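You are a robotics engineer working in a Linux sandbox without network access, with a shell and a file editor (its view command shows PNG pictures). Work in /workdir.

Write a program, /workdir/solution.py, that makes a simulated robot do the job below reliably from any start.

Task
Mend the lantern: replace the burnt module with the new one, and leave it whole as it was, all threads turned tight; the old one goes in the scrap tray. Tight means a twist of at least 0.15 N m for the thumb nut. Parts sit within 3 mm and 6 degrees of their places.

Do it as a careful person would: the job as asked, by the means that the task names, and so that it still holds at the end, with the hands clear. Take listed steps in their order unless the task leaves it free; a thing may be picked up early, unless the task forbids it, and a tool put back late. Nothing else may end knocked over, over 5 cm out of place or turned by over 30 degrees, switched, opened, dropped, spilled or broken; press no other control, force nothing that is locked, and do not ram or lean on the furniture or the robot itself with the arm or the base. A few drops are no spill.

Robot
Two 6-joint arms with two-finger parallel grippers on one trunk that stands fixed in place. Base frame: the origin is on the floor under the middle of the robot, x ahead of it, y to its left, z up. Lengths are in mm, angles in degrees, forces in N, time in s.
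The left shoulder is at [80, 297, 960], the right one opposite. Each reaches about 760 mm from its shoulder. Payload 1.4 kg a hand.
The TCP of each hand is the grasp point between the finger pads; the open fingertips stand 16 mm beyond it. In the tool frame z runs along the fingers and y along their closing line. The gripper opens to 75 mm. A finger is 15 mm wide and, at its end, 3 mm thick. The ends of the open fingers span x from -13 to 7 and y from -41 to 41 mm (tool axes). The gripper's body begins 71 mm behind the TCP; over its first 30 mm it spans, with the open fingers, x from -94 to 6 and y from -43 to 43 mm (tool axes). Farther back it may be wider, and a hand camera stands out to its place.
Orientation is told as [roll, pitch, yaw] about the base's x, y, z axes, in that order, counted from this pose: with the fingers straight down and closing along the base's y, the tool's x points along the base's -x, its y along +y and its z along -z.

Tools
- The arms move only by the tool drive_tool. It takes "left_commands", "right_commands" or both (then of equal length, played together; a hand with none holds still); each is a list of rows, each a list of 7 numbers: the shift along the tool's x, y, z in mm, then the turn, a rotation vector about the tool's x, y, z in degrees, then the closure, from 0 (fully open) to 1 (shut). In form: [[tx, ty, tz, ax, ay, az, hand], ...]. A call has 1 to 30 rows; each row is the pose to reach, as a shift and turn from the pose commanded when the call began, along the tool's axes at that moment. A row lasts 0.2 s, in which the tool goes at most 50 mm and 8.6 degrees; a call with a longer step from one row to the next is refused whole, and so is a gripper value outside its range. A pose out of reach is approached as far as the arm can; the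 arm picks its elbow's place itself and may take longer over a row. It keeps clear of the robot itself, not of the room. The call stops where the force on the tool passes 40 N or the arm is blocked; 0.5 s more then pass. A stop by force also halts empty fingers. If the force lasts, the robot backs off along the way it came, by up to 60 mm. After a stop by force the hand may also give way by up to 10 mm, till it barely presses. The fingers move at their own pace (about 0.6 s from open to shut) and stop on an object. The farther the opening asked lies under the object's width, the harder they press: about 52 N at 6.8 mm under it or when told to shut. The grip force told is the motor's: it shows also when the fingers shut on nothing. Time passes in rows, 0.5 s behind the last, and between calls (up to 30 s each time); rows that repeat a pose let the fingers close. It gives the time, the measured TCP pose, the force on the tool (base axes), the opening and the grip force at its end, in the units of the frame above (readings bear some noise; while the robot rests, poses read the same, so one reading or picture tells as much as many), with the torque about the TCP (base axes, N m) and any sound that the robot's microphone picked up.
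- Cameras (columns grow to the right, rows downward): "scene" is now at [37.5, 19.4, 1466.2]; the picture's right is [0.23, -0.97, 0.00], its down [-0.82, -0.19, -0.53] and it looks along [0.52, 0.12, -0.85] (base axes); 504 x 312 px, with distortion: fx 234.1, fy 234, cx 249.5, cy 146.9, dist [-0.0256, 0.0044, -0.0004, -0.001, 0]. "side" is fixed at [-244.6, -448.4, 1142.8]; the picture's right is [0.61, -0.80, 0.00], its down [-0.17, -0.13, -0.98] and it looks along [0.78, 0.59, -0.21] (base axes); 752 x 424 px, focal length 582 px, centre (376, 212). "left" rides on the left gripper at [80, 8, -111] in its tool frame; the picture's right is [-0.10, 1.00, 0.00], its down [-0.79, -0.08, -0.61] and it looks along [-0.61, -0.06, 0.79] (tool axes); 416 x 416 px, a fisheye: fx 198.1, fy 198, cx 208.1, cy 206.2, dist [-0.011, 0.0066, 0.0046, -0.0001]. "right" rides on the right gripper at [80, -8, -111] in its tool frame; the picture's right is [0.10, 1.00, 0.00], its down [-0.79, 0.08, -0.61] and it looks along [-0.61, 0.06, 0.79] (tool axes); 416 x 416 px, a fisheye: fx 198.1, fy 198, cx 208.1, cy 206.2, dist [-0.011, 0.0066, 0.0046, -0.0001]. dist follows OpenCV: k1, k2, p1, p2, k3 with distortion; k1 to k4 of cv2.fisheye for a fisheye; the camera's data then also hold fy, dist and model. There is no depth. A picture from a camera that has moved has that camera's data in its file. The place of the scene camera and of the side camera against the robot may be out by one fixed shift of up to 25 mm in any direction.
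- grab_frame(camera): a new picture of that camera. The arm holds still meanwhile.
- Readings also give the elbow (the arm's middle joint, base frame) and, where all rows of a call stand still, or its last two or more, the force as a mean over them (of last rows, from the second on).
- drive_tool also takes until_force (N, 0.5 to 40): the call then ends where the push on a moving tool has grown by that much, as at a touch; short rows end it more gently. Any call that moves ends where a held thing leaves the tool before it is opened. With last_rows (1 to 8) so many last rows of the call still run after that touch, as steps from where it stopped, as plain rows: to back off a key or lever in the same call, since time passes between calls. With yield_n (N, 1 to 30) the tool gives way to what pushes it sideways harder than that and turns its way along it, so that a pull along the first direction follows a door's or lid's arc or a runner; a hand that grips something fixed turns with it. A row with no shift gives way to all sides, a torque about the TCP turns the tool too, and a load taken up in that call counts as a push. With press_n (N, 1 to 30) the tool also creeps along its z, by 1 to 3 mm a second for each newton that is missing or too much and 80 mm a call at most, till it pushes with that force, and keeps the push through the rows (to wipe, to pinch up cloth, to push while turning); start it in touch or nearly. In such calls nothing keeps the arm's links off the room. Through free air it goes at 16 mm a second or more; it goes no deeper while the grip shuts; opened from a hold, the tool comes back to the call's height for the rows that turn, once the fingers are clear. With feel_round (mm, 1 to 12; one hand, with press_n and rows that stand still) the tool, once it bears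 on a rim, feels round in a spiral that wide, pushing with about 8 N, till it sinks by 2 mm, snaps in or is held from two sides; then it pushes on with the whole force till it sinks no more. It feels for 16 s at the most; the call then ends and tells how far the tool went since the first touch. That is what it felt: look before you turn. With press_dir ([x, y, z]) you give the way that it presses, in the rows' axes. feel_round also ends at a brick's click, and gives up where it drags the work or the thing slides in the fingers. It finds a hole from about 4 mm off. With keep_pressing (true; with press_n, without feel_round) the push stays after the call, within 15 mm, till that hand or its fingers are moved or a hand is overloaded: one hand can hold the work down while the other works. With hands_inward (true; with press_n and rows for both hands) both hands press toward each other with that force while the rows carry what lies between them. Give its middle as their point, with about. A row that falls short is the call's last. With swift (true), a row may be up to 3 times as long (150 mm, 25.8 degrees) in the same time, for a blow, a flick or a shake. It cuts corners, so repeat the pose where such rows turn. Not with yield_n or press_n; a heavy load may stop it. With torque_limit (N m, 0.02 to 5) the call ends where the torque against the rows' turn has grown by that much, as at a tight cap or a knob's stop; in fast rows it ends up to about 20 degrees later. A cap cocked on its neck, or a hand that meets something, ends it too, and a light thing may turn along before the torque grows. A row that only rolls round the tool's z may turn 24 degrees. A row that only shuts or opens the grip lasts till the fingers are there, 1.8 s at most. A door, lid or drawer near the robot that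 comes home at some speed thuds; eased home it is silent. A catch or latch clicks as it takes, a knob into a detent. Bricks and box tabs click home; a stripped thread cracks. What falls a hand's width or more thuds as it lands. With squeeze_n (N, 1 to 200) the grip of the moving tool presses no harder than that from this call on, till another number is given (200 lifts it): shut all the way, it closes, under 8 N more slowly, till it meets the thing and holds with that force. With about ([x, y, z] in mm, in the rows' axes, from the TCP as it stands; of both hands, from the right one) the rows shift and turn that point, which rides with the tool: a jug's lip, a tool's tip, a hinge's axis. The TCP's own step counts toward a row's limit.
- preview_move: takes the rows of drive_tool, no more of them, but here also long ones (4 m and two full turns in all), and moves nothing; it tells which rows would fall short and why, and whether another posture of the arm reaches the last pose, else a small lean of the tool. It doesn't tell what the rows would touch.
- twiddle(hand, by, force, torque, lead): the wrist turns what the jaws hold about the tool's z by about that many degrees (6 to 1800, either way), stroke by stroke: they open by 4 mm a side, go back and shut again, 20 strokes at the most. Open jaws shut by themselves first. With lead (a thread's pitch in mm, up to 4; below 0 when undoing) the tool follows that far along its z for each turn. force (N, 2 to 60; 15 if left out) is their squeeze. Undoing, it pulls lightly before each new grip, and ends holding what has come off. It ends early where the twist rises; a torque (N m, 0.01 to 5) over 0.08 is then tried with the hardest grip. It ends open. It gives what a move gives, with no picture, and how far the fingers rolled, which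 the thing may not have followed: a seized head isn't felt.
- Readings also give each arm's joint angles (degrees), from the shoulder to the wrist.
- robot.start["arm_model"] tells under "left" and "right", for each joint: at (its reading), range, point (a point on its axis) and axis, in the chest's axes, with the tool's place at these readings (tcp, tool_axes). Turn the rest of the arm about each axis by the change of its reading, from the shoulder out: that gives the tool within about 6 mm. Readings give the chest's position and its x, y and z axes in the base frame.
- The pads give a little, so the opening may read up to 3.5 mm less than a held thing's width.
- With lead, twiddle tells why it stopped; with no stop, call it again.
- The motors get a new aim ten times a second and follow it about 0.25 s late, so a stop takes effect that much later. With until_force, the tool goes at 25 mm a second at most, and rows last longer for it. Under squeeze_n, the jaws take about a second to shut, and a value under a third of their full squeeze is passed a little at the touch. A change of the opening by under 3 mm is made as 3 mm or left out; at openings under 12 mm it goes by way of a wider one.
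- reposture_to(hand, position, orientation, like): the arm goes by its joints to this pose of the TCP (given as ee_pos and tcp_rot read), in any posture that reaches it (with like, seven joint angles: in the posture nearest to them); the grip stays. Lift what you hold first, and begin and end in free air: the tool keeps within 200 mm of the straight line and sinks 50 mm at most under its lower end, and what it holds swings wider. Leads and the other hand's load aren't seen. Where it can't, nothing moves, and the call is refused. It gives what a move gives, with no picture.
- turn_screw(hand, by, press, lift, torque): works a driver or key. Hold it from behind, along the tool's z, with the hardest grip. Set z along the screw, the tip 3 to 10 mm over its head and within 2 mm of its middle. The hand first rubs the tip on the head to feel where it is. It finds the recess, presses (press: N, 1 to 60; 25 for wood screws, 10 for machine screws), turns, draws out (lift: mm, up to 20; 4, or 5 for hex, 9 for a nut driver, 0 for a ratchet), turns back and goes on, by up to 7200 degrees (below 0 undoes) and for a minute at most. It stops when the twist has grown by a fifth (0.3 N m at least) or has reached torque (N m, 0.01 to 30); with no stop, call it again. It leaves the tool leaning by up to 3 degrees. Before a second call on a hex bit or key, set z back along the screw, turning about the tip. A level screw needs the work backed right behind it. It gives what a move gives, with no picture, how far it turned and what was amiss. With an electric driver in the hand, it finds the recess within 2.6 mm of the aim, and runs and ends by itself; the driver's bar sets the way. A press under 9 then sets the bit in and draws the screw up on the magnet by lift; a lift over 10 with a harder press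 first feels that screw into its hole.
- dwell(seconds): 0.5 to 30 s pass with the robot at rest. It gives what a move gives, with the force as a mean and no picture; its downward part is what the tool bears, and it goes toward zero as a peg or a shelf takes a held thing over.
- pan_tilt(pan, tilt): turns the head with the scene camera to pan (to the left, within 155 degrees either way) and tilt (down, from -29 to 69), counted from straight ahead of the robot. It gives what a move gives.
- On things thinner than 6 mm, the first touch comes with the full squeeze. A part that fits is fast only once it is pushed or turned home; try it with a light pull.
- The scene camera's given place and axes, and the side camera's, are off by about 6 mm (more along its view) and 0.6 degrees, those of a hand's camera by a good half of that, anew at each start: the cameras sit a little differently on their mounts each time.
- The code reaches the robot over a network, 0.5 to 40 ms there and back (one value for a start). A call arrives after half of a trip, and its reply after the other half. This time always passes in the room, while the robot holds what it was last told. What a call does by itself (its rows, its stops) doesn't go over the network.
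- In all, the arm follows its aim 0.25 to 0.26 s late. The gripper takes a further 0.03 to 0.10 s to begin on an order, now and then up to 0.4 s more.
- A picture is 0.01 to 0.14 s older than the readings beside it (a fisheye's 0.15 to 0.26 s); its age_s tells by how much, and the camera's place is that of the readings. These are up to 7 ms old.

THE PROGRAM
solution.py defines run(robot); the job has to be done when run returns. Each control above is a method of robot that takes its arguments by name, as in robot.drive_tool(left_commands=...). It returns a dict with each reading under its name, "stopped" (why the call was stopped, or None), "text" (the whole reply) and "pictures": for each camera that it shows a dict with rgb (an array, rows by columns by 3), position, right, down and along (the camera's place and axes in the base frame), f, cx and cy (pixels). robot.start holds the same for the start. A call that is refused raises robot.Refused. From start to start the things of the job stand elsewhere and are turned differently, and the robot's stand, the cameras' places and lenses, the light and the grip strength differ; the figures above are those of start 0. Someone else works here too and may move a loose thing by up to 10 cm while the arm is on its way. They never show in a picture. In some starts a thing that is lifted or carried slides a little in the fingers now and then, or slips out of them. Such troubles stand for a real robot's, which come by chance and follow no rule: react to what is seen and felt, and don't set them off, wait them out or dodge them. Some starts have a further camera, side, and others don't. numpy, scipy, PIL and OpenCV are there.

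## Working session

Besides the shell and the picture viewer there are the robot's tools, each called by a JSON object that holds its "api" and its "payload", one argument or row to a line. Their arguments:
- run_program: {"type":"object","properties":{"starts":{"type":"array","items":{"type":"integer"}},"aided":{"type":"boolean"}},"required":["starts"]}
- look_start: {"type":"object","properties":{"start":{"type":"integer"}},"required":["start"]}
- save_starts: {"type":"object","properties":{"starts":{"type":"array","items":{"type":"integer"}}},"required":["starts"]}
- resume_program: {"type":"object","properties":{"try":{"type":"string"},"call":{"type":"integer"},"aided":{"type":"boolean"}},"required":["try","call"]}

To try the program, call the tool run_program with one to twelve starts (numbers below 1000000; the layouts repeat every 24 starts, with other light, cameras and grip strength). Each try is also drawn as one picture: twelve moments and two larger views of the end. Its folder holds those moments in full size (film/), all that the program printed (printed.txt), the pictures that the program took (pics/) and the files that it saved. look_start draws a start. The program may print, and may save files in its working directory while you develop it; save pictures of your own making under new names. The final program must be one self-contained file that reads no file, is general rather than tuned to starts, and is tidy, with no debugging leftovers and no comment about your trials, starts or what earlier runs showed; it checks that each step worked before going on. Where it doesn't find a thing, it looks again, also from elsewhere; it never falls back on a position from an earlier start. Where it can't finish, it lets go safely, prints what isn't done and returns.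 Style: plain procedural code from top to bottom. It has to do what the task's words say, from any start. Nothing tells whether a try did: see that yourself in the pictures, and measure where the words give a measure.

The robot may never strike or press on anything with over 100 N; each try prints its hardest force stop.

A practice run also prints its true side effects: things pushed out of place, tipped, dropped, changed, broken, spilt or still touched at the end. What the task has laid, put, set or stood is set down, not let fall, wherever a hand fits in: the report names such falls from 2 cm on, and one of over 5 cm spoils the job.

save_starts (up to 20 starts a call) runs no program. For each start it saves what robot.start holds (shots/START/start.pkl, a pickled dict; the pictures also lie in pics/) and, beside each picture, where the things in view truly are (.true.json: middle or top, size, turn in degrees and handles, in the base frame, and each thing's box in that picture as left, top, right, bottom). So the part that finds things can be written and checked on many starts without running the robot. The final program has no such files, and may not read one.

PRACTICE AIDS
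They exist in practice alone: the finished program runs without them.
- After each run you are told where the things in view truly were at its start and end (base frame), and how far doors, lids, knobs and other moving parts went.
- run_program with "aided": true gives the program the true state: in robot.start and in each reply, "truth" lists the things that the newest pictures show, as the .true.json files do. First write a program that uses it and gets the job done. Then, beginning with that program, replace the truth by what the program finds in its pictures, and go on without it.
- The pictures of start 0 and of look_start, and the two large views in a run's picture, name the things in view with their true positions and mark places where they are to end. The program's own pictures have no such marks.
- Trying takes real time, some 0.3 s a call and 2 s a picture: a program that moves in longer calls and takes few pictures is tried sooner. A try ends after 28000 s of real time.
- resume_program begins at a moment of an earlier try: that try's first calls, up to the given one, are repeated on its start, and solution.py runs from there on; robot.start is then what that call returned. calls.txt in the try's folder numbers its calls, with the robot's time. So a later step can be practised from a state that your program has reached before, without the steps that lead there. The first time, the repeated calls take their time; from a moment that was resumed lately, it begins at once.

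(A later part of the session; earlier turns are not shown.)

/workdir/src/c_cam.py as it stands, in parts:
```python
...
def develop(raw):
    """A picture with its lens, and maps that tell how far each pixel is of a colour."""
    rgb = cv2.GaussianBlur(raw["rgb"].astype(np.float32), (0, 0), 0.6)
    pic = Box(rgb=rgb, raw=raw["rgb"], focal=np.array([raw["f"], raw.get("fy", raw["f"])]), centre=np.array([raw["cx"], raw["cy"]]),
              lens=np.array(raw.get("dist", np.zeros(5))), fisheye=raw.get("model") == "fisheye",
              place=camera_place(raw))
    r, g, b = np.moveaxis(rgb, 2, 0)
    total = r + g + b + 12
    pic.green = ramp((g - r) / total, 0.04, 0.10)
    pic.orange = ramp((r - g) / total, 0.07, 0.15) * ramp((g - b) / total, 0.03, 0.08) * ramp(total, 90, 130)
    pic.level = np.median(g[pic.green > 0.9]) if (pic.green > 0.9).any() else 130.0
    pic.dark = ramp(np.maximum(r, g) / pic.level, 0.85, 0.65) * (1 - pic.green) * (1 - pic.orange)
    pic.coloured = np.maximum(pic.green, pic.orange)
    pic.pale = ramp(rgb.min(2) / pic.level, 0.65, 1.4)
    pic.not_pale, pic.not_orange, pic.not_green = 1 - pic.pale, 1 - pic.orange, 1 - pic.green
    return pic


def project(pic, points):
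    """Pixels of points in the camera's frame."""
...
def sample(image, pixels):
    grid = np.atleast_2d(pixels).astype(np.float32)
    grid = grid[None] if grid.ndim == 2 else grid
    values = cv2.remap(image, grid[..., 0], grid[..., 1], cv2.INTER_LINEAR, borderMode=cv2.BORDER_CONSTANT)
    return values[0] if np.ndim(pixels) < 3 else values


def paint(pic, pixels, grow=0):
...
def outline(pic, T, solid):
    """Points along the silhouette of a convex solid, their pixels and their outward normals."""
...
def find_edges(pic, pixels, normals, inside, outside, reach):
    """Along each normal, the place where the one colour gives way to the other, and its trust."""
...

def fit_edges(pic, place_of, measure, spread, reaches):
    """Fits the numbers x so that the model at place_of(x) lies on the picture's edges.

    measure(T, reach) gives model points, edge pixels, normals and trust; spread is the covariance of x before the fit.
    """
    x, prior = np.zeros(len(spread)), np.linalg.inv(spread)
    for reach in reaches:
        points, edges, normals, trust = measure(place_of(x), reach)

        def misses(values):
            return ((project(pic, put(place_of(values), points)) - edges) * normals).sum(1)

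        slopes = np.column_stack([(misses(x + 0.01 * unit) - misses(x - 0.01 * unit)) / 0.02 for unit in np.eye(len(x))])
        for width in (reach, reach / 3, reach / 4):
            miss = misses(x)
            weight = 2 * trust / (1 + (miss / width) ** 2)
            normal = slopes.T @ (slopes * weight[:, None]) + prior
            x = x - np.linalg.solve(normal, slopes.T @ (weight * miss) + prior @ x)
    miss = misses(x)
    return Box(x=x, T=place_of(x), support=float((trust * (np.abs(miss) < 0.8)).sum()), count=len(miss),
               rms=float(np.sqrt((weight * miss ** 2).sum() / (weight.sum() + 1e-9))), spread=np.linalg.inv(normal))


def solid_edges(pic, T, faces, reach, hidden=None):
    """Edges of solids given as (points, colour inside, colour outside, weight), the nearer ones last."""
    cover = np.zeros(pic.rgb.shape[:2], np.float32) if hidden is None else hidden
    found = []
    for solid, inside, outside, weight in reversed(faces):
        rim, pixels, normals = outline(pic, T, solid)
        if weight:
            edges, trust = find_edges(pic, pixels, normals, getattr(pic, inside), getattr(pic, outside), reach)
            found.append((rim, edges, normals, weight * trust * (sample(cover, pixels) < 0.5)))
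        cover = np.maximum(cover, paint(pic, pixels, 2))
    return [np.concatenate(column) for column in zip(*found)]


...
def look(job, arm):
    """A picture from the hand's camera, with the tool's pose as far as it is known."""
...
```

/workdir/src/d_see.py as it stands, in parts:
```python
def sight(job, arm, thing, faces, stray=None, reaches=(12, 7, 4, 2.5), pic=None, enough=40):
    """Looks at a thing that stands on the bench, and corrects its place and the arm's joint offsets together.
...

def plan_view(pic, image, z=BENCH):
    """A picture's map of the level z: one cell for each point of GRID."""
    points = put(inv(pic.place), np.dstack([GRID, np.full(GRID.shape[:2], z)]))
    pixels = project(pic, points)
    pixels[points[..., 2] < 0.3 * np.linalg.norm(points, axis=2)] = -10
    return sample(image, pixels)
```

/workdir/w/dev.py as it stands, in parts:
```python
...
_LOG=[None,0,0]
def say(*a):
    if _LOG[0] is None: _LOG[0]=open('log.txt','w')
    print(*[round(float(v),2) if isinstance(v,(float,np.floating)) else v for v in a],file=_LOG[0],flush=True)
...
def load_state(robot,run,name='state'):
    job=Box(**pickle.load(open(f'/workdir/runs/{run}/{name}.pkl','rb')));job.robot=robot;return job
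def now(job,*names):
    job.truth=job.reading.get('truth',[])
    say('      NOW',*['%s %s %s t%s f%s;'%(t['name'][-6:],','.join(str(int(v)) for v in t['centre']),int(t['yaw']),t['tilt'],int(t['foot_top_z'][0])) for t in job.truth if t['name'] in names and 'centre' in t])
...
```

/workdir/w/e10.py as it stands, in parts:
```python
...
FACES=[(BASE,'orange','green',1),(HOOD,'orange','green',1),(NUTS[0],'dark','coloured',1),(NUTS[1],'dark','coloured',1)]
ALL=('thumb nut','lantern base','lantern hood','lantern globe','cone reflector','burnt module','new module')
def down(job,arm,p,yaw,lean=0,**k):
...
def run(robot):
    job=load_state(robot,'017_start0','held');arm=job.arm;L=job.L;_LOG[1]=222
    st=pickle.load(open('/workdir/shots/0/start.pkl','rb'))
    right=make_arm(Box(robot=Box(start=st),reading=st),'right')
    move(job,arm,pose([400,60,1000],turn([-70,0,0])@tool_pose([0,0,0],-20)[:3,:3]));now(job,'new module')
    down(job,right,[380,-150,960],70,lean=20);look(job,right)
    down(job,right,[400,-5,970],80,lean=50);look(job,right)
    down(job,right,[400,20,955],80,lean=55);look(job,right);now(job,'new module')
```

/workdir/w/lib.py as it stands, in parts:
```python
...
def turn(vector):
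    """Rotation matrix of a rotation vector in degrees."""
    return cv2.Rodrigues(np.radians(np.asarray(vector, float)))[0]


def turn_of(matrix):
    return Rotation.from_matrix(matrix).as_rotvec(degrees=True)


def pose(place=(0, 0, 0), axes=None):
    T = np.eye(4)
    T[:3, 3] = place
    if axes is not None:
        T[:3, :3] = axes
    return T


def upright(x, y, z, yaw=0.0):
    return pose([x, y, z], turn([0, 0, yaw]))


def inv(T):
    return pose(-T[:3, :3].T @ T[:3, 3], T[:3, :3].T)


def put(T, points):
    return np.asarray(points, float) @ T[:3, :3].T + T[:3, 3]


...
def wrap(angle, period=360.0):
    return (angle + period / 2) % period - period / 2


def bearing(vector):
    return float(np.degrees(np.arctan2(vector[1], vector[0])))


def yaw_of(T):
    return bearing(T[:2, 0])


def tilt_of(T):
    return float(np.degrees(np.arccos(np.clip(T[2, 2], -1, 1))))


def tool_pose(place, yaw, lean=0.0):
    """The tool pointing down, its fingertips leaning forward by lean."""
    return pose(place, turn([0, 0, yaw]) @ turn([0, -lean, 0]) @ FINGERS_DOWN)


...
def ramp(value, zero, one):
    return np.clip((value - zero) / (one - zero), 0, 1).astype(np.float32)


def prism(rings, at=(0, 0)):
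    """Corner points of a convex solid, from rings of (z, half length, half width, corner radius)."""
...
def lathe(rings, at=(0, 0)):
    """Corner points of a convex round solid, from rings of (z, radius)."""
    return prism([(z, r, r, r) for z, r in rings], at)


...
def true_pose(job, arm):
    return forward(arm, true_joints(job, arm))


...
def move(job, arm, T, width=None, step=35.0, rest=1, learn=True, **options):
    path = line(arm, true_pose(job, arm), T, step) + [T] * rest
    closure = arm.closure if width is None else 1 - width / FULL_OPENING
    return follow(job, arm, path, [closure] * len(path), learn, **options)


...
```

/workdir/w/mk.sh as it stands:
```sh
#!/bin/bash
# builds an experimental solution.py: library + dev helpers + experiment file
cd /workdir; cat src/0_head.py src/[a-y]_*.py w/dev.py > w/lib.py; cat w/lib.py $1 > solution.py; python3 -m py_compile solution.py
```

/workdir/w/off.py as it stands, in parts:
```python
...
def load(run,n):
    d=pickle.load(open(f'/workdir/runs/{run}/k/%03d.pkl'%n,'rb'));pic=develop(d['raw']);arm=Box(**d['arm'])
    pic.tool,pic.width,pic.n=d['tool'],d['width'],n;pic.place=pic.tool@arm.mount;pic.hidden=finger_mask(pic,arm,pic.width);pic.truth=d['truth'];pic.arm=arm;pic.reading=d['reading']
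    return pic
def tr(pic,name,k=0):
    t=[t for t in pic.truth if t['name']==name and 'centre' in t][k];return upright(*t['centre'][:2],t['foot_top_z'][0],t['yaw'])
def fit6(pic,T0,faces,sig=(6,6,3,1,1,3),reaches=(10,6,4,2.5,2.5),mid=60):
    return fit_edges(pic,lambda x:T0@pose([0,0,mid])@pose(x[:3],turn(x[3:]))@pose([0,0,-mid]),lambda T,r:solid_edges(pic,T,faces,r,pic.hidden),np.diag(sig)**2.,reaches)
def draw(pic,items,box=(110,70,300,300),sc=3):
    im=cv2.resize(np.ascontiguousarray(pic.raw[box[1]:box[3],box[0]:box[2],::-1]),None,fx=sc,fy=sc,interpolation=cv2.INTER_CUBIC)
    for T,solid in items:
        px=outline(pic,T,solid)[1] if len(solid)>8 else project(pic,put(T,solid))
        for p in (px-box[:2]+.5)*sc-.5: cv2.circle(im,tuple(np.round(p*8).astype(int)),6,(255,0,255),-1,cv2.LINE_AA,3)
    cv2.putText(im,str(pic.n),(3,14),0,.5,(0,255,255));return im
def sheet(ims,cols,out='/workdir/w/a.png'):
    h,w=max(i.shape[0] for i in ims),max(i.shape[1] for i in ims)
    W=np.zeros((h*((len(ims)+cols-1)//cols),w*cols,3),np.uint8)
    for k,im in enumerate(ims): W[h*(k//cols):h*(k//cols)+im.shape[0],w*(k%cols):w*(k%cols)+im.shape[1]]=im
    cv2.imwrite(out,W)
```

View /workdir/w/a.png

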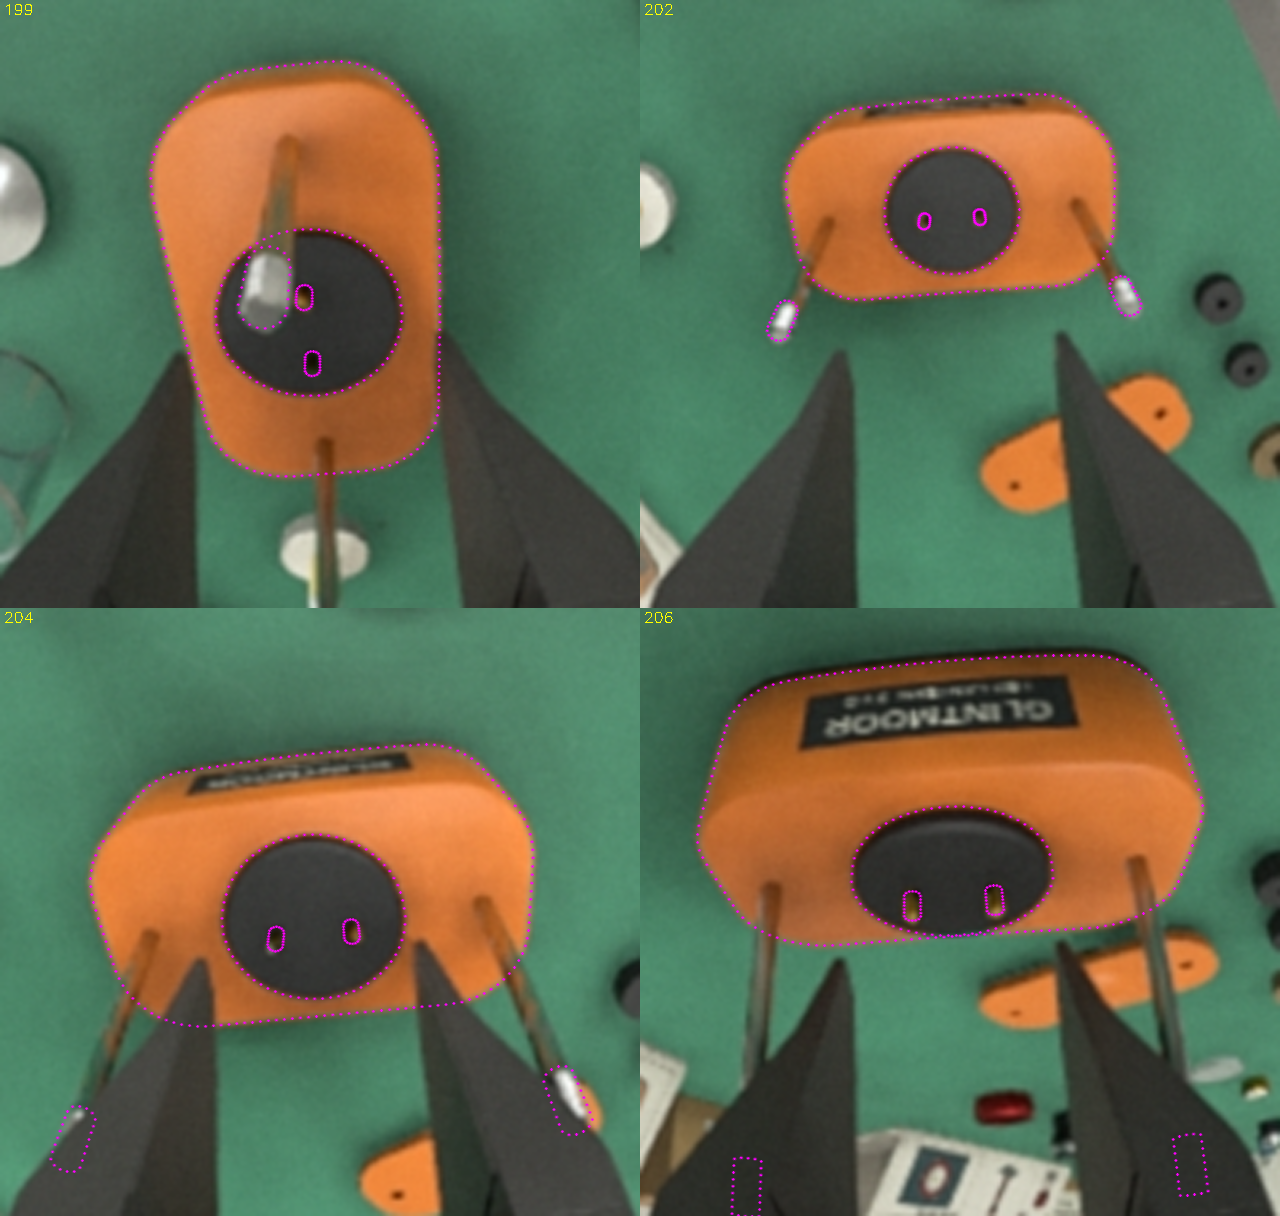

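```bash
cd /workdir; python3 - <<'E'
s=open('src/c_cam.py').read()
s=s.replace('''def fit_edges(''','''def find_ridges(pic, pixels, normals, reach):
    """Along each normal, the middle of a thin pale line, and its trust."""
    along = np.arange(-reach - 4, reach + 4.01, 0.5)
    shade = sample(pic.rgb.min(2) / pic.level, pixels[:, None] + along[None, :, None] * normals[:, None])
    core = (shade[:, 6:-10] + shade[:, 8:-8] + shade[:, 10:-6]) / 3
    height = core - np.maximum(shade[:, :-16], shade[:, 16:])
    best = (height / (1 + (along[8:-8] / (reach + 1)) ** 2)).argmax(1)
    each = np.arange(len(pixels))
    window = shade[each[:, None], best[:, None] + np.arange(17)]
    window = np.maximum(window - window[:, 8:9] + 0.6 * np.abs(height[each, best])[:, None], 0)[:, 2:-2]
    fine = 0.5 * (window @ np.arange(-6, 7)) / (window.sum(1) + 1e-6)
    return pixels + (along[8 + best] + fine)[:, None] * normals, ramp(height[each, best], 0.06, 0.2)


def fit_edges(''')
s=s.replace('''            edges, trust = find_edges(pic, pixels, normals, getattr(pic, inside), getattr(pic, outside), reach)
''','''            if inside == "glass":
                edges, trust = find_ridges(pic, pixels, normals, reach)
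            else:
                edges, trust = find_edges(pic, pixels, normals, getattr(pic, inside), getattr(pic, outside), reach)
''')
open('src/c_cam.py','w').write(s)
E
bash w/mk.sh w/ehead.py; cat > w/cal6.py <<'E'
from off import *
D0=dict(a=62.2,b=36.2,r=24.4,z0=6,z1=42,f=2.5,sr=25,sz=50,sf=1.2,tz=119,tr=3,ha=61.3,hb=29.3,hr=23.1,hz0=111,hz1=115.5,nr=12.05,nz=121,gr=27.3,rr=22.5,rz=71,hole=3.4,rh=7.5,
  gx=0,gy=0,rx=0,ry=0,hx=0,hy=0,hx2=0,hy2=0)
SIG=dict(z0=3,z1=3,f=2,sz=2,tz=3,hz0=2,hz1=1,nz=3,rz=3)
K=list(D0)
def model(v,names):
    d=Box(**dict(zip(K,v)));o=[]
    for n in names:
        if n=='B': o+=[(prism([(d.z0,d.a,d.b,d.r),(d.z1,d.a,d.b,d.r),(46,d.a-d.f,d.b-d.f,d.r-d.f)]),'orange','green',1)]
        if n=='S': o+=[(lathe([(46.,d.sr),(d.sz,d.sr),(52,d.sr-d.sf)]),'dark','orange',1)]
        if n=='T': o+=[(lathe([(d.tz,d.tr),(128,d.tr)],(s*47,0)),'pale','coloured',1) for s in(-1,1)]
        if n in'Hh': o+=[(prism([(z,d.ha,d.hb,d.hr) for z in(d.hz0,d.hz1)],(d.hx,d.hy) if n=='H' else (d.hx2,d.hy2)),'orange','green',1)]
        if n=='N': o+=[(lathe([(d.nz,d.nr),(131,d.nr)],(s*47,0)),'dark','coloured',1) for s in(-1,1)]
        if n=='G': o+=[(lathe([(110.,d.gr)],(d.gx,d.gy)),'glass','',1)]
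        if n=='R': o+=[(lathe([(d.rz,d.rr)],(d.rx,d.ry)),'pale','not_pale',1)]
        if n=='M': o+=[(lathe([(52.,20),(63,20)]),'pale','not_pale',0)]
    return o
S=[('011_start0',n,'BHN') for n in(4,6,9,11)]+[('012_start0',n,'BhT') for n in(100,102,104)]+[('012_start0',n,'BGT') for n in(124,126,128)]+[('013_start0',130,'BGT')]+[('013_start0',n,'BSRT') for n in(147,149,151,155)]+[('014_start0',n,'BSMT') for n in(168,170,172,174)]+[('015_start0',n,'BST') for n in(197,199,202,204,206)]
P=[load(r,n) for r,n,_ in S]
T=[inv(p.place)@(upright(427,234,740,-30.5) if r[:3]=='011' else upright(426,231.5,740,-30.3)) for p,(r,_,_) in zip(P,S)]
v=np.array([D0[k] for k in K],float);v0=v.copy();w0=np.array([.5/SIG.get(k,1) for k in K]);nd=len(K)
for it in range(3):
    F=[fit6(p,t,model(v,s[2]),(4,4,2,.6,.6,2),(10,6,4,2.5,2.5) if it==0 else (3,2.5)) for p,t,s in zip(P,T,S)];T=[f.T for f in F]
    E=[]
    for p,t,s in zip(P,T,S):
        M=model(v,s[2]);E.append([(i,solid_edges(p,t,[m if i==j else m[:3]+(0,) for j,m in enumerate(M)],2.5,p.hidden)) for i in range(len(M)) if M[i][3]])
    def res(u,blocks=False):
        o=[(u[:nd]-v0)*w0]
        for k,(p,t,s) in enumerate(zip(P,T,S)):
            x=u[nd+6*k:nd+6+6*k];tt=t@pose(x[:3],turn(x[3:]));oo=[x*.05];M=model(u[:nd],s[2])
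            for i,(_,e,nn,w) in E[k]:
                px=outline(p,tt,M[i][0]);j=np.linalg.norm(e[:,None]-px[1][None],axis=2).argmin(1)
                oo.append(((px[1][j]-e)*px[2][j]).sum(1)*np.sqrt(w))
            o.append(np.concatenate(oo))
        return o if blocks else np.concatenate(o)
    u=np.r_[v,np.zeros(6*len(P))]
    for step in range(3):
        B=res(u,True);r=np.concatenate(B);J=np.zeros((len(r),len(u)));ends=np.cumsum([len(b) for b in B])
        for i in range(nd): J[:,i]=(res(u+.05*np.eye(len(u))[i])-r)/.05
        for i in range(6):
            du=np.zeros(len(u));du[nd+i::6]=.05;dr=(res(u+du)-r)/.05
            for k in range(len(P)): J[ends[k]:ends[k+1],nd+6*k+i]=dr[ends[k]:ends[k+1]]
        w=1/(1+(r/.4)**2);w[:nd]=1;u=u-np.linalg.solve(J.T@(J*w[:,None]),J.T@(w*r))
    v=u[:nd];T=[t@pose(u[nd+6*k:nd+3+6*k],turn(u[nd+3+6*k:nd+6+6*k])) for k,t in enumerate(T)]
    print({k:round(float(x),2) for k,x in zip(K,v)})
for p,t,f in zip(P,T,F): print(p.n,round(f.rms,2),int(f.support),(p.place@t)[:3,3],turn_of((p.place@t)[:3,:3]))
sheet([draw(P[k],[(T[k],m[0]) for m in model(v,S[k][2])],(125,80,290,270),2.8) for k in(6,7,10,13,14,18)],3)
E
time python3 w/cal6.py
```

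```text
{'a': 62.22, 'b': 36.26, 'r': 24.79, 'z0': 7.09, 'z1': 43.18, 'f': 1.99, 'sr': 24.81, 'sz': 50.17, 'sf': 1.53, 'tz': 117.77, 'tr': 2.59, 'ha': 61.23, 'hb': 29.26, 'hr': 22.64, 'hz0': 112.01, 'hz1': 115.15, 'nr': 12.11, 'nz': 120.93, 'gr': 27.61, 'rr': 23.21, 'rz': 70.96, 'hole': 3.4, 'rh': 7.5, 'gx': -0.56, 'gy': 0.07, 'rx': -0.73, 'ry': 0.64, 'hx': 0.01, 'hy': -0.07, 'hx2': -0.49, 'hy2': 0.72}
{'a': 62.23, 'b': 36.28, 'r': 24.88, 'z0': 7.25, 'z1': 43.32, 'f': 1.88, 'sr': 24.79, 'sz': 50.29, 'sf': 1.49, 'tz': 117.47, 'tr': 2.51, 'ha': 61.24, 'hb': 29.25, 'hr': 22.58, 'hz0': 112.23, 'hz1': 115.09, 'nr': 12.12, 'nz': 120.96, 'gr': 27.73, 'rr': 23.32, 'rz': 70.92, 'hole': 3.4, 'rh': 7.5, 'gx': -0.59, 'gy': 0.15, 'rx': -0.85, 'ry': 0.67, 'hx': 0.02, 'hy': -0.09, 'hx2': -0.53, 'hy2': 0.84}
{'a': 62.21, 'b': 36.26, 'r': 24.84, 'z0': 7.28, 'z1': 43.42, 'f': 1.83, 'sr': 24.78, 'sz': 50.37, 'sf': 1.45, 'tz': 117.45, 'tr': 2.5, 'ha': 61.22, 'hb': 29.24, 'hr': 22.54, 'hz0': 112.27, 'hz1': 115.07, 'nr': 12.12, 'nz': 120.97, 'gr': 27.76, 'rr': 23.33, 'rz': 70.95, 'hole': 3.4, 'rh': 7.5, 'gx': -0.63, 'gy': 0.18, 'rx': -0.88, 'ry': 0.68, 'hx': 0.02, 'hy': -0.09, 'hx2': -0.51, 'hy2': 0.87}
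4 0.18 174 [427.81 225.49 738.6 ] [ -2.21  -0.5  -29.48]
6 0.22 183 [429.36 236.08 739.73] [  0.56   0.1  -30.25]
9 0.17 180 [424.78 238.96 740.27] [  0.13   0.83 -29.29]
11 0.25 176 [425.78 232.87 739.15] [  0.02   0.18 -31.82]
100 0.28 151 [424.89 232.12 739.04] [  0.46  -0.05 -30.34]
102 0.23 142 [425.12 232.87 741.01] [  0.16  -0.16 -29.39]
104 0.2 166 [424.57 233.36 739.91] [  0.32   0.25 -31.04]
124 0.3 122 [424.33 232.27 740.59] [  1.02   0.06 -30.49]
126 0.26 107 [422.84 235.08 741.07] [  0.17   0.52 -29.27]
128 0.25 108 [425.07 232.84 741.32] [  0.15  -0.   -30.76]
130 0.21 137 [424.87 232.4  741.09] [ -0.    -0.42 -29.24]
147 0.25 166 [425.84 231.01 741.36] [  0.61  -0.41 -31.07]
149 0.2 168 [425.2  233.47 741.1 ] [ -0.01  -0.07 -29.24]
151 0.19 188 [426.3  232.57 741.04] [  0.26  -0.09 -31.36]
155 0.31 180 [426.62 231.75 740.13] [  0.32  -0.09 -30.91]
168 0.28 150 [426.24 230.41 740.18] [  0.78  -0.26 -31.24]
170 0.26 133 [427.37 232.97 742.88] [  0.44  -0.06 -30.7 ]
172 0.17 140 [426.19 233.81 741.92] [  0.63  -0.26 -29.54]
174 0.19 143 [427.44 229.32 742.16] [  0.64  -0.41 -30.23]
197 0.14 161 [426.39 232.68 740.18] [  0.2   -0.09 -30.06]
199 0.15 180 [427.64 229.64 741.54] [ -0.01  -0.54 -30.27]
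202 0.24 181 [426.36 228.95 740.65] [  0.15  -0.43 -31.23]
204 0.13 171 [427.73 231.45 741.16] [ -0.01  -0.17 -29.31]
206 0.16 194 [425.87 231.86 741.06] [ -0.55   0.64 -30.75]
real	0m19.852s
user	0m20.478s
sys	0m0.291s
```

View /workdir/w/a.png

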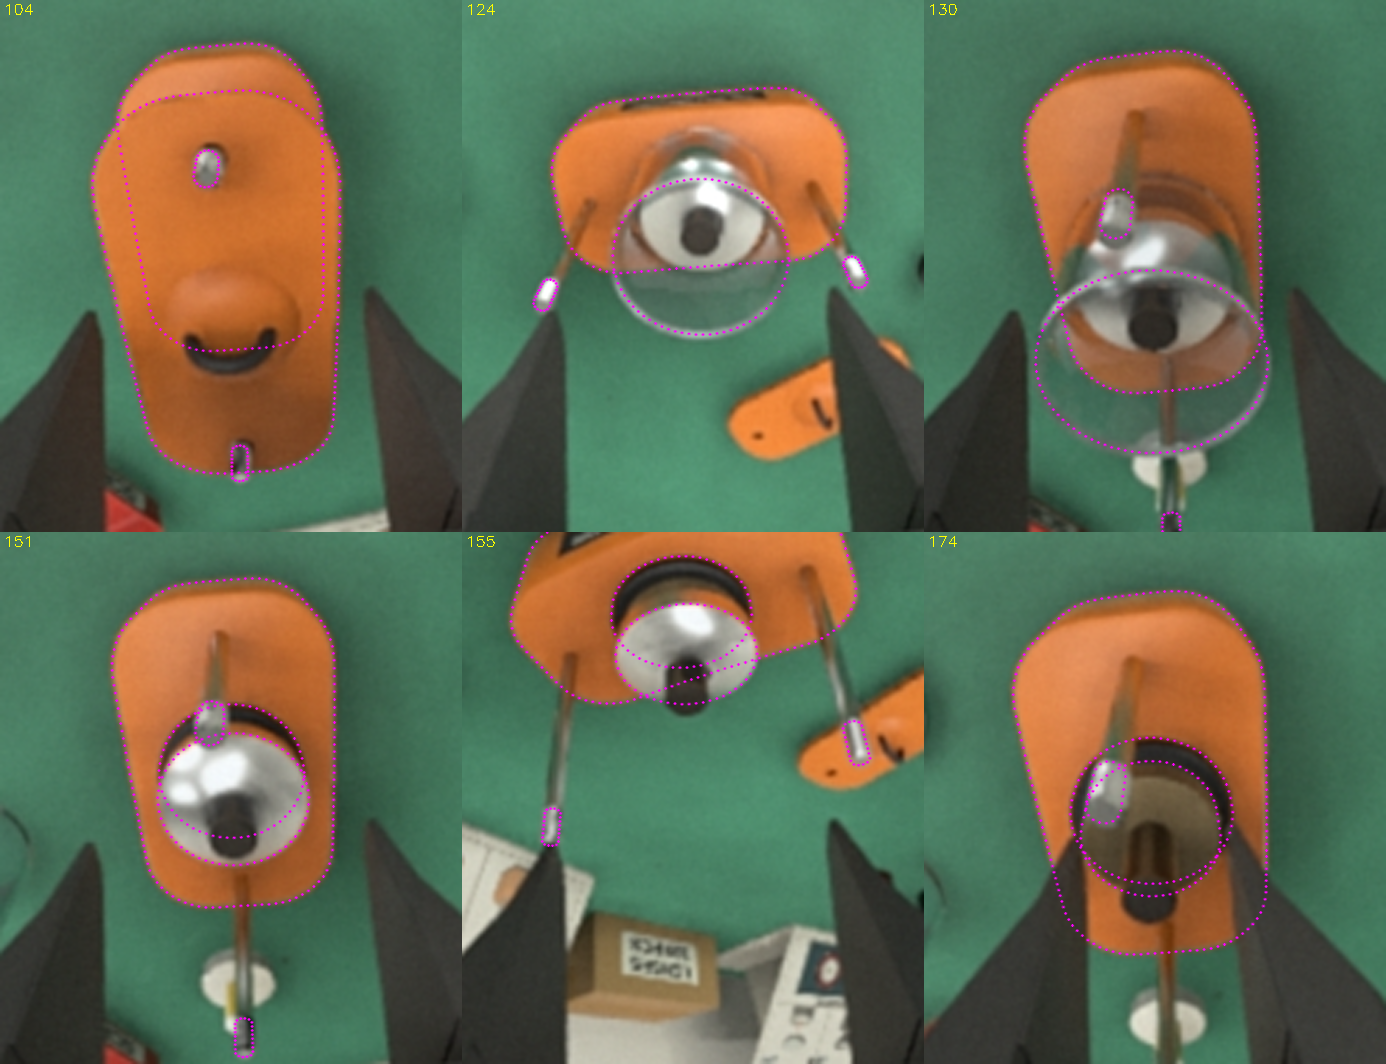

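```bash
cd /workdir; cat > w/cal7.py <<'E'
from off import *
S=[('015_start0',209),('015_start0',211),('017_start0',215),('017_start0',217),('017_start0',219),('013_start0',157),('013_start0',155),('012_start0',124)]
P=[load(r,n) for r,n in S]
for p in P:
    r,g,b=np.moveaxis(p.rgb,2,0);p.yellow=(np.minimum(r,g)-b)/(r+g+b+12)
def model(rc=7,zc=36,rd=20,zd=11): return [(lathe([(zd,rd)]),'pale','not_pale',1),(lathe([(11.,7),(36,7)]),'','',0),(lathe([(zc,rc),(40,rc)]),'pale','not_pale',1)]
ims=[];rows=[]
for p in P:
    W=tr(p,'new module');W[:2,3]-=[5,1.5];T0=inv(p.place)@W
    f=fit6(p,T0,model(),(5,5,1.5,.5,.5,.01),(12,8,5,3,2.5),mid=20);T=f.T
    c=project(p,put(T,[0,0,20])).astype(int);print(p.n,round(f.rms,2),int(f.support),f.count,f.x,yaw_of(W))
    ims.append(draw(p,[(T,m[0]) for m in model()[::2]],(c[0]-35,c[1]-35,c[0]+35,c[1]+35),5.5))
    eye=inv(T)[:3,3];a0=bearing(eye);A=np.radians(np.arange(-80,81,5.)+a0)
    pts=np.stack([np.broadcast_to(7*np.cos(A),(8,len(A))),np.broadcast_to(7*np.sin(A),(8,len(A))),np.broadcast_to(np.linspace(15,27,8)[:,None],(8,len(A)))],-1)
    y=sample(p.yellow,project(p,put(T,pts))).mean(0)
    print('   a0 %.0f'%a0,' '.join('%d:%d'%(wrap(np.degrees(a)-45,90)+45,100*v) for a,v in zip(A,y)))
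sheet(ims,4)
E
python3 w/cal7.py
```

```text
209 0.34 38 60 [-3.69  2.21  1.46 -0.02  0.02 -0.  ] 125.00000000000001
   a0 32 42:5 47:5 52:5 57:5 62:5 67:5 72:6 77:6 82:6 87:7 2:7 7:8 12:10 17:11 22:13 27:14 32:15 37:16 42:16 47:15 52:14 57:13 62:11 67:10 72:8 77:7 82:6 87:5 2:5 7:4 12:4 17:3 22:3
211 0.0 0 76 [0. 0. 0. 0. 0. 0.] 135.0
   a0 -8 1:-8 6:-8 11:-8 16:-8 21:-8 26:-8 31:-8 36:-8 41:-8 46:-8 51:-8 56:-8 61:-8 66:-8 71:-8 76:-8 81:-8 86:-8 1:-8 6:-8 11:-8 16:-8 21:-8 26:-8 31:-8 36:-8 41:-8 46:-8 51:-8 56:-8 61:-8 66:-8 71:-8
215 0.38 46 74 [1.05 0.45 2.3  0.03 0.18 0.  ] 135.0
   a0 14 24:7 29:7 34:7 39:7 44:8 49:8 54:9 59:9 64:9 69:8 74:7 79:6 84:5 89:5 4:7 9:9 14:11 19:14 24:15 29:16 34:17 39:16 44:15 49:14 54:12 59:11 64:9 69:8 74:7 79:7 84:6 89:6 4:5
217 0.44 41 84 [-0.74  1.44  1.25  0.18 -0.1   0.  ] 135.0
   a0 13 22:7 27:8 32:8 37:8 42:9 47:10 52:11 57:11 62:12 67:10 72:9 77:7 82:5 87:4 2:5 7:7 12:10 17:14 22:18 27:20 32:20 37:20 42:19 47:18 52:16 57:14 62:12 67:10 72:9 77:8 82:7 87:7 2:6
219 0.35 34 85 [-0.29  1.53  2.29 -0.06 -0.2   0.  ] 136.0
   a0 13 22:9 27:9 32:9 37:10 42:10 47:11 52:12 57:12 62:12 67:10 72:8 77:6 82:4 87:4 2:5 7:7 12:11 17:15 22:18 27:20 32:20 37:20 42:19 47:17 52:15 57:13 62:12 67:10 72:10 77:9 82:9 87:8 2:8
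157 0.29 37 49 [ 1.02  3.11 -0.67  0.   -0.09  0.  ] 125.00000000000001
   a0 60 69:7 74:7 79:8 84:9 89:10 4:11 9:13 14:15 19:17 24:19 29:21 34:23 39:24 44:25 49:24 54:23 59:21 64:18 69:16 74:13 79:12 84:10 89:10 4:9 9:9 14:9 19:9 24:9 29:9 34:9 39:8 44:8 49:8
155 0.3 35 52 [-0.46  2.49  0.1  -0.04 -0.09 -0.  ] 125.00000000000001
   a0 53 62:7 67:7 72:7 77:8 82:8 87:9 2:10 7:12 12:13 17:15 22:17 27:19 32:21 37:22 42:23 47:22 52:21 57:19 62:17 67:15 72:12 77:11 82:9 87:8 2:7 7:7 12:6 17:6 22:6 27:6 32:5 37:5 42:5
124 0.31 37 54 [ 1.69  4.34  0.31 -0.12 -0.12 -0.  ] 125.00000000000001
   a0 49 59:6 64:6 69:6 74:7 79:7 84:8 89:8 4:9 9:10 14:12 19:13 24:15 29:16 34:17 39:18 44:18 49:18 54:17 59:15 64:14 69:12 74:11 79:10 84:9 89:8 4:7 9:7 14:6 19:6 24:6 29:6 34:5 39:5
```

View /workdir/w/a.png

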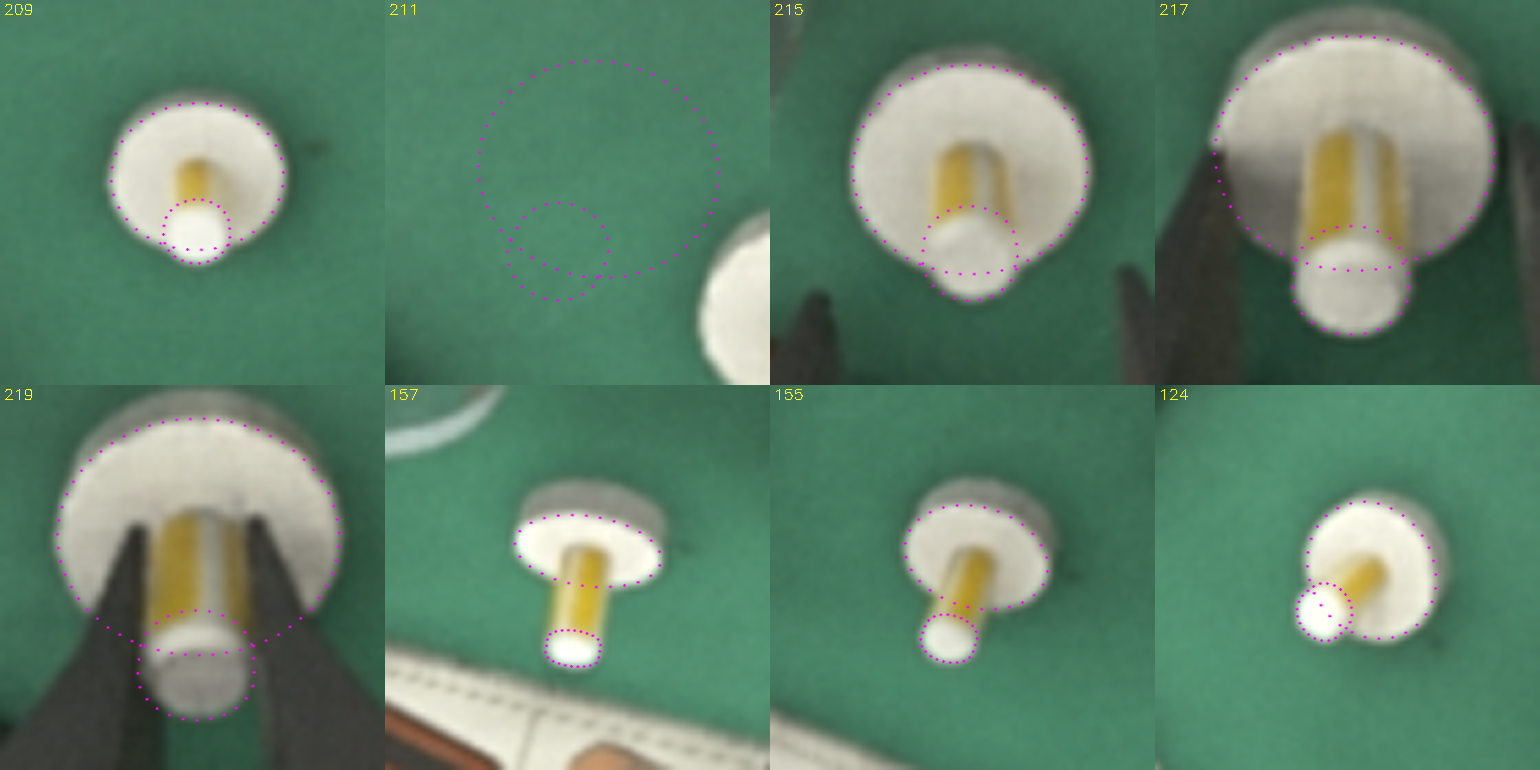

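```bash
cd /workdir; python3 - <<'E'
s=open('src/c_cam.py').read()
s=s.replace("ramp(rgb.min(2) / pic.level, 0.65, 1.4)","ramp(rgb.min(2) / pic.level, 0.58, 1.3)\n    pic.yellow = (np.minimum(r, g) - b) / total")
open('src/c_cam.py','w').write(s)
s=open('src/d_see.py').read()
s=s.replace('def plan_view','''def sight_held(job, arm, part, pic, slip=1.5, reaches=(8, 5, 3, 2.5)):
    """Finds how a part sits between the fingers; slip is how far (mm, degrees) it may have shifted."""
    seen_from_tool = inv(arm.mount)
    fit = fit_edges(pic, lambda x: seen_from_tool @ pose(x[:3], turn(x[3:])) @ part.held,
                    lambda T, reach: solid_edges(pic, T, part.faces, reach, pic.hidden),
                    np.diag([slip, 0.6, slip, 0.4, slip, 0.5]) ** 2, reaches)
    seen_held(job, arm, part, pic, fit)
    if fit.support < part.enough:
        return False
    part.held = arm.mount @ fit.T
    for solid, *_ in part.faces:
        pic.hidden = np.maximum(pic.hidden, paint(pic, outline(pic, fit.T, solid)[1], 2))
    return True


def stripe_turn(pic, T):
    """By how much the module at T is turned, up to quarter turns: its pin holes lie under the gaps between its strips."""
    offsets = np.radians(np.arange(-54, 55, 3.0))
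    angles = offsets + np.radians(bearing(inv(T)[:3, 3]))
    points = np.array([np.column_stack([7 * np.cos(angles), 7 * np.sin(angles), np.full(len(angles), z)]) for z in range(16, 31, 2)])
    yellow = sample(pic.yellow, project(pic, put(T, points))).mean(0)
    waves = np.column_stack([np.cos(4 * angles), np.sin(4 * angles), np.ones(len(angles)), offsets ** 2])
    return bearing(-np.linalg.lstsq(waves, yellow, rcond=None)[0]) / 4


def plan_view''')
open('src/d_see.py','w').write(s)
E
cat >> w/dev.py <<'E'
def seen_held(job,arm,part,pic,fit):
    if job is not None:
        H=arm.mount@fit.T;say('  HELD',getattr(pic,'n',0),part.name,'rms',fit.rms,'sup',int(fit.support),'/',fit.count,'dx',fit.x,'at',H[:3,3].round(1),'tilt',round(180-tilt_of(H),1))
E
cat >> w/ehead.py <<'E'
BASE=prism([(7.3,62.2,36.25,24.8),(43.4,62.2,36.25,24.8),(46,60.4,34.4,23)])
SEAT=lathe([(46,24.8),(50.4,24.8),(52,23.3)])
TIPS=[(lathe([(117.5,2.5),(128,2.5)],(s*47,0)),'pale','coloured',1) for s in(-1,1)]
BARE=[(BASE,'orange','green',1),(SEAT,'dark','orange',1)]+TIPS
MODULE=[(lathe([(0,20),(11,20)]),'','',0),(lathe([(11,20.1)]),'pale','not_pale',1),(lathe([(11,7),(36,7)]),'','',0),(lathe([(36,7),(40,7)]),'pale','not_pale',1)]
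def watch(job,arm,part,faces,stray=(.7,.7),slip=1):
    pic=look(job,arm);assert sight_held(job,arm,part,pic,slip)
    if part.name=='module':
        d=stripe_turn(pic,inv(arm.mount)@part.held);part.held=part.held@upright(0,0,0,d);say('     stripe',d)
    assert sight(job,arm,job.L,faces,stray,pic=pic,enough=25)
    T=inv(job.L.pose)@true_pose(job,arm)@part.held
    say('     PART in L',T[:3,3].round(2),'yaw',yaw_of(T),'tilt',T[:2,2]*57.3);return T
E
cat w/ehead.py > w/e11.py; cat >> w/e11.py <<'E'
def run(robot):
    job=load_state(robot,'017_start0','held');arm=job.arm;L=job.L;_LOG[1]=222
    M=job.M=Box(name='module',faces=MODULE,enough=20,held=inv(tool_pose([0,0,31],-25))@upright(0,0,0,136-180))
    def at(x,y,z,yaw): return L.pose@upright(x,y,z,yaw)@inv(M.held)
    move(job,arm,at(0,0,150,0));watch(job,arm,M,BARE,(3,3),2)
    move(job,arm,at(0,0,80,0),step=20);watch(job,arm,M,BARE)
    rng=np.random.default_rng(0)
    for dx,dy,da in [(0,0,0)]*3+[(1,0,0),(-1,0,0),(0,1,0),(0,-1,0),(0,0,5),(0,0,-5),(0,0,90)]:
        say('TRY',dx,dy,da)
        move(job,arm,at(dx,dy,72,da),step=10)
        move(job,arm,at(dx,dy,63,da),step=5);watch(job,arm,M,BARE)
        move(job,arm,at(dx,dy,51,da),step=3,learn=False);watch(job,arm,M,BARE);now(job,'new module','lantern base')
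        move(job,arm,at(dx,dy,64,da),step=4,learn=False)
E
bash w/mk.sh w/e11.py
```

```text
(no output)
```

{"api": "resume_program", "payload": {
  "try": "runs/017_start0",
  "call": 222,
  "aided": true
}}

```text
start 0: the program crashed; ended at 325 s after 2 calls; force stops 0; side effects: ln led is still touched; picture: runs/019_start0/film.png
truly, at the start (base frame, mm): lantern base middle [429.0, 232.0, 804.0], turned -31.0 degrees; new module middle [556.0, 151.0, 760.0], turned 125.0 degrees; cone reflector middle [429.0, 232.0, 811.0], turned -31.0 degrees; lantern globe middle [429.0, 232.0, 818.0], turned -31.0 degrees; lantern hood middle [429.0, 232.0, 860.0], turned -31.0 degrees; thumb nut middle [389.0, 256.0, 863.0], turned -31.0 degrees; thumb nut middle [469.0, 207.0, 863.0], turned -31.0 degrees; burnt module middle [429.0, 232.0, 812.0], turned -31.0 degrees; scrap tray top [544.0, 12.0, 744.0], turned -176.0 degrees; scrap tray middle [544.0, 12.0, 753.0], turned -176.0 degrees
truly, at the end (base frame, mm): lantern base middle [431.0, 232.0, 804.0], turned -30.0 degrees; new module middle [433.0, 236.0, 911.0], turned 150.0 degrees; cone reflector middle [348.0, 157.0, 748.0], turned -21.0 degrees; lantern globe middle [411.0, 89.0, 772.0], turned -17.0 degrees; lantern hood middle [454.0, 399.0, 756.0], turned 0.0 degrees; thumb nut middle [352.0, 351.0, 747.0], turned 97.0 degrees; thumb nut middle [353.0, 398.0, 747.0], turned 113.0 degrees; burnt module middle [352.0, 480.0, 760.0], turned 32.0 degrees; scrap tray top [544.0, 12.0, 744.0], turned -176.0 degrees; scrap tray middle [544.0, 12.0, 753.0], turned -176.0 degrees; leaflet middle [779.0, 130.0, 873.0], turned -105.0 degrees; wide reflector middle [525.0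, 610.0, 751.0], turned -90.0 degrees; round lens middle [435.0, 620.0, 745.0], turned -90.0 degrees; torch bezel middle [615.0, 590.0, 750.0], turned -90.0 degrees
Traceback (most recent call last):
  File "solution.py", line 595, in run
    move(job,arm,at(0,0,150,0));watch(job,arm,M,BARE,(3,3),2)
                                ~~~~~^^^^^^^^^^^^^^^^^^^^^^^^
  File "solution.py", line 585, in watch
    pic=look(job,arm);assert sight_held(job,arm,part,pic,slip)
                             ~~~~~~~~~~^^^^^^^^^^^^^^^^^^^^^^^
AssertionError
```

```bash
cd /workdir; head -24 runs/019_start0/log.txt | cut -c1-160; tail -n +25 runs/019_start0/log.txt | grep -E 'TRY|PART|NOW' | cut -c1-120
```

```text
  . 223 t 325.0 6 l [428.4 233.  919.8] -11.0 F [-3.9, 0.1, -1.1] [0.03, -0.06, 0.04] o 13.0 38.5 
  HELD 224 module rms 0.81 sup 19 / 88 dx [ 3.72  0.25 -3.94  0.08  1.28 -0.  ] at [ 4.4  0.2 27. ] tilt 1.3
```

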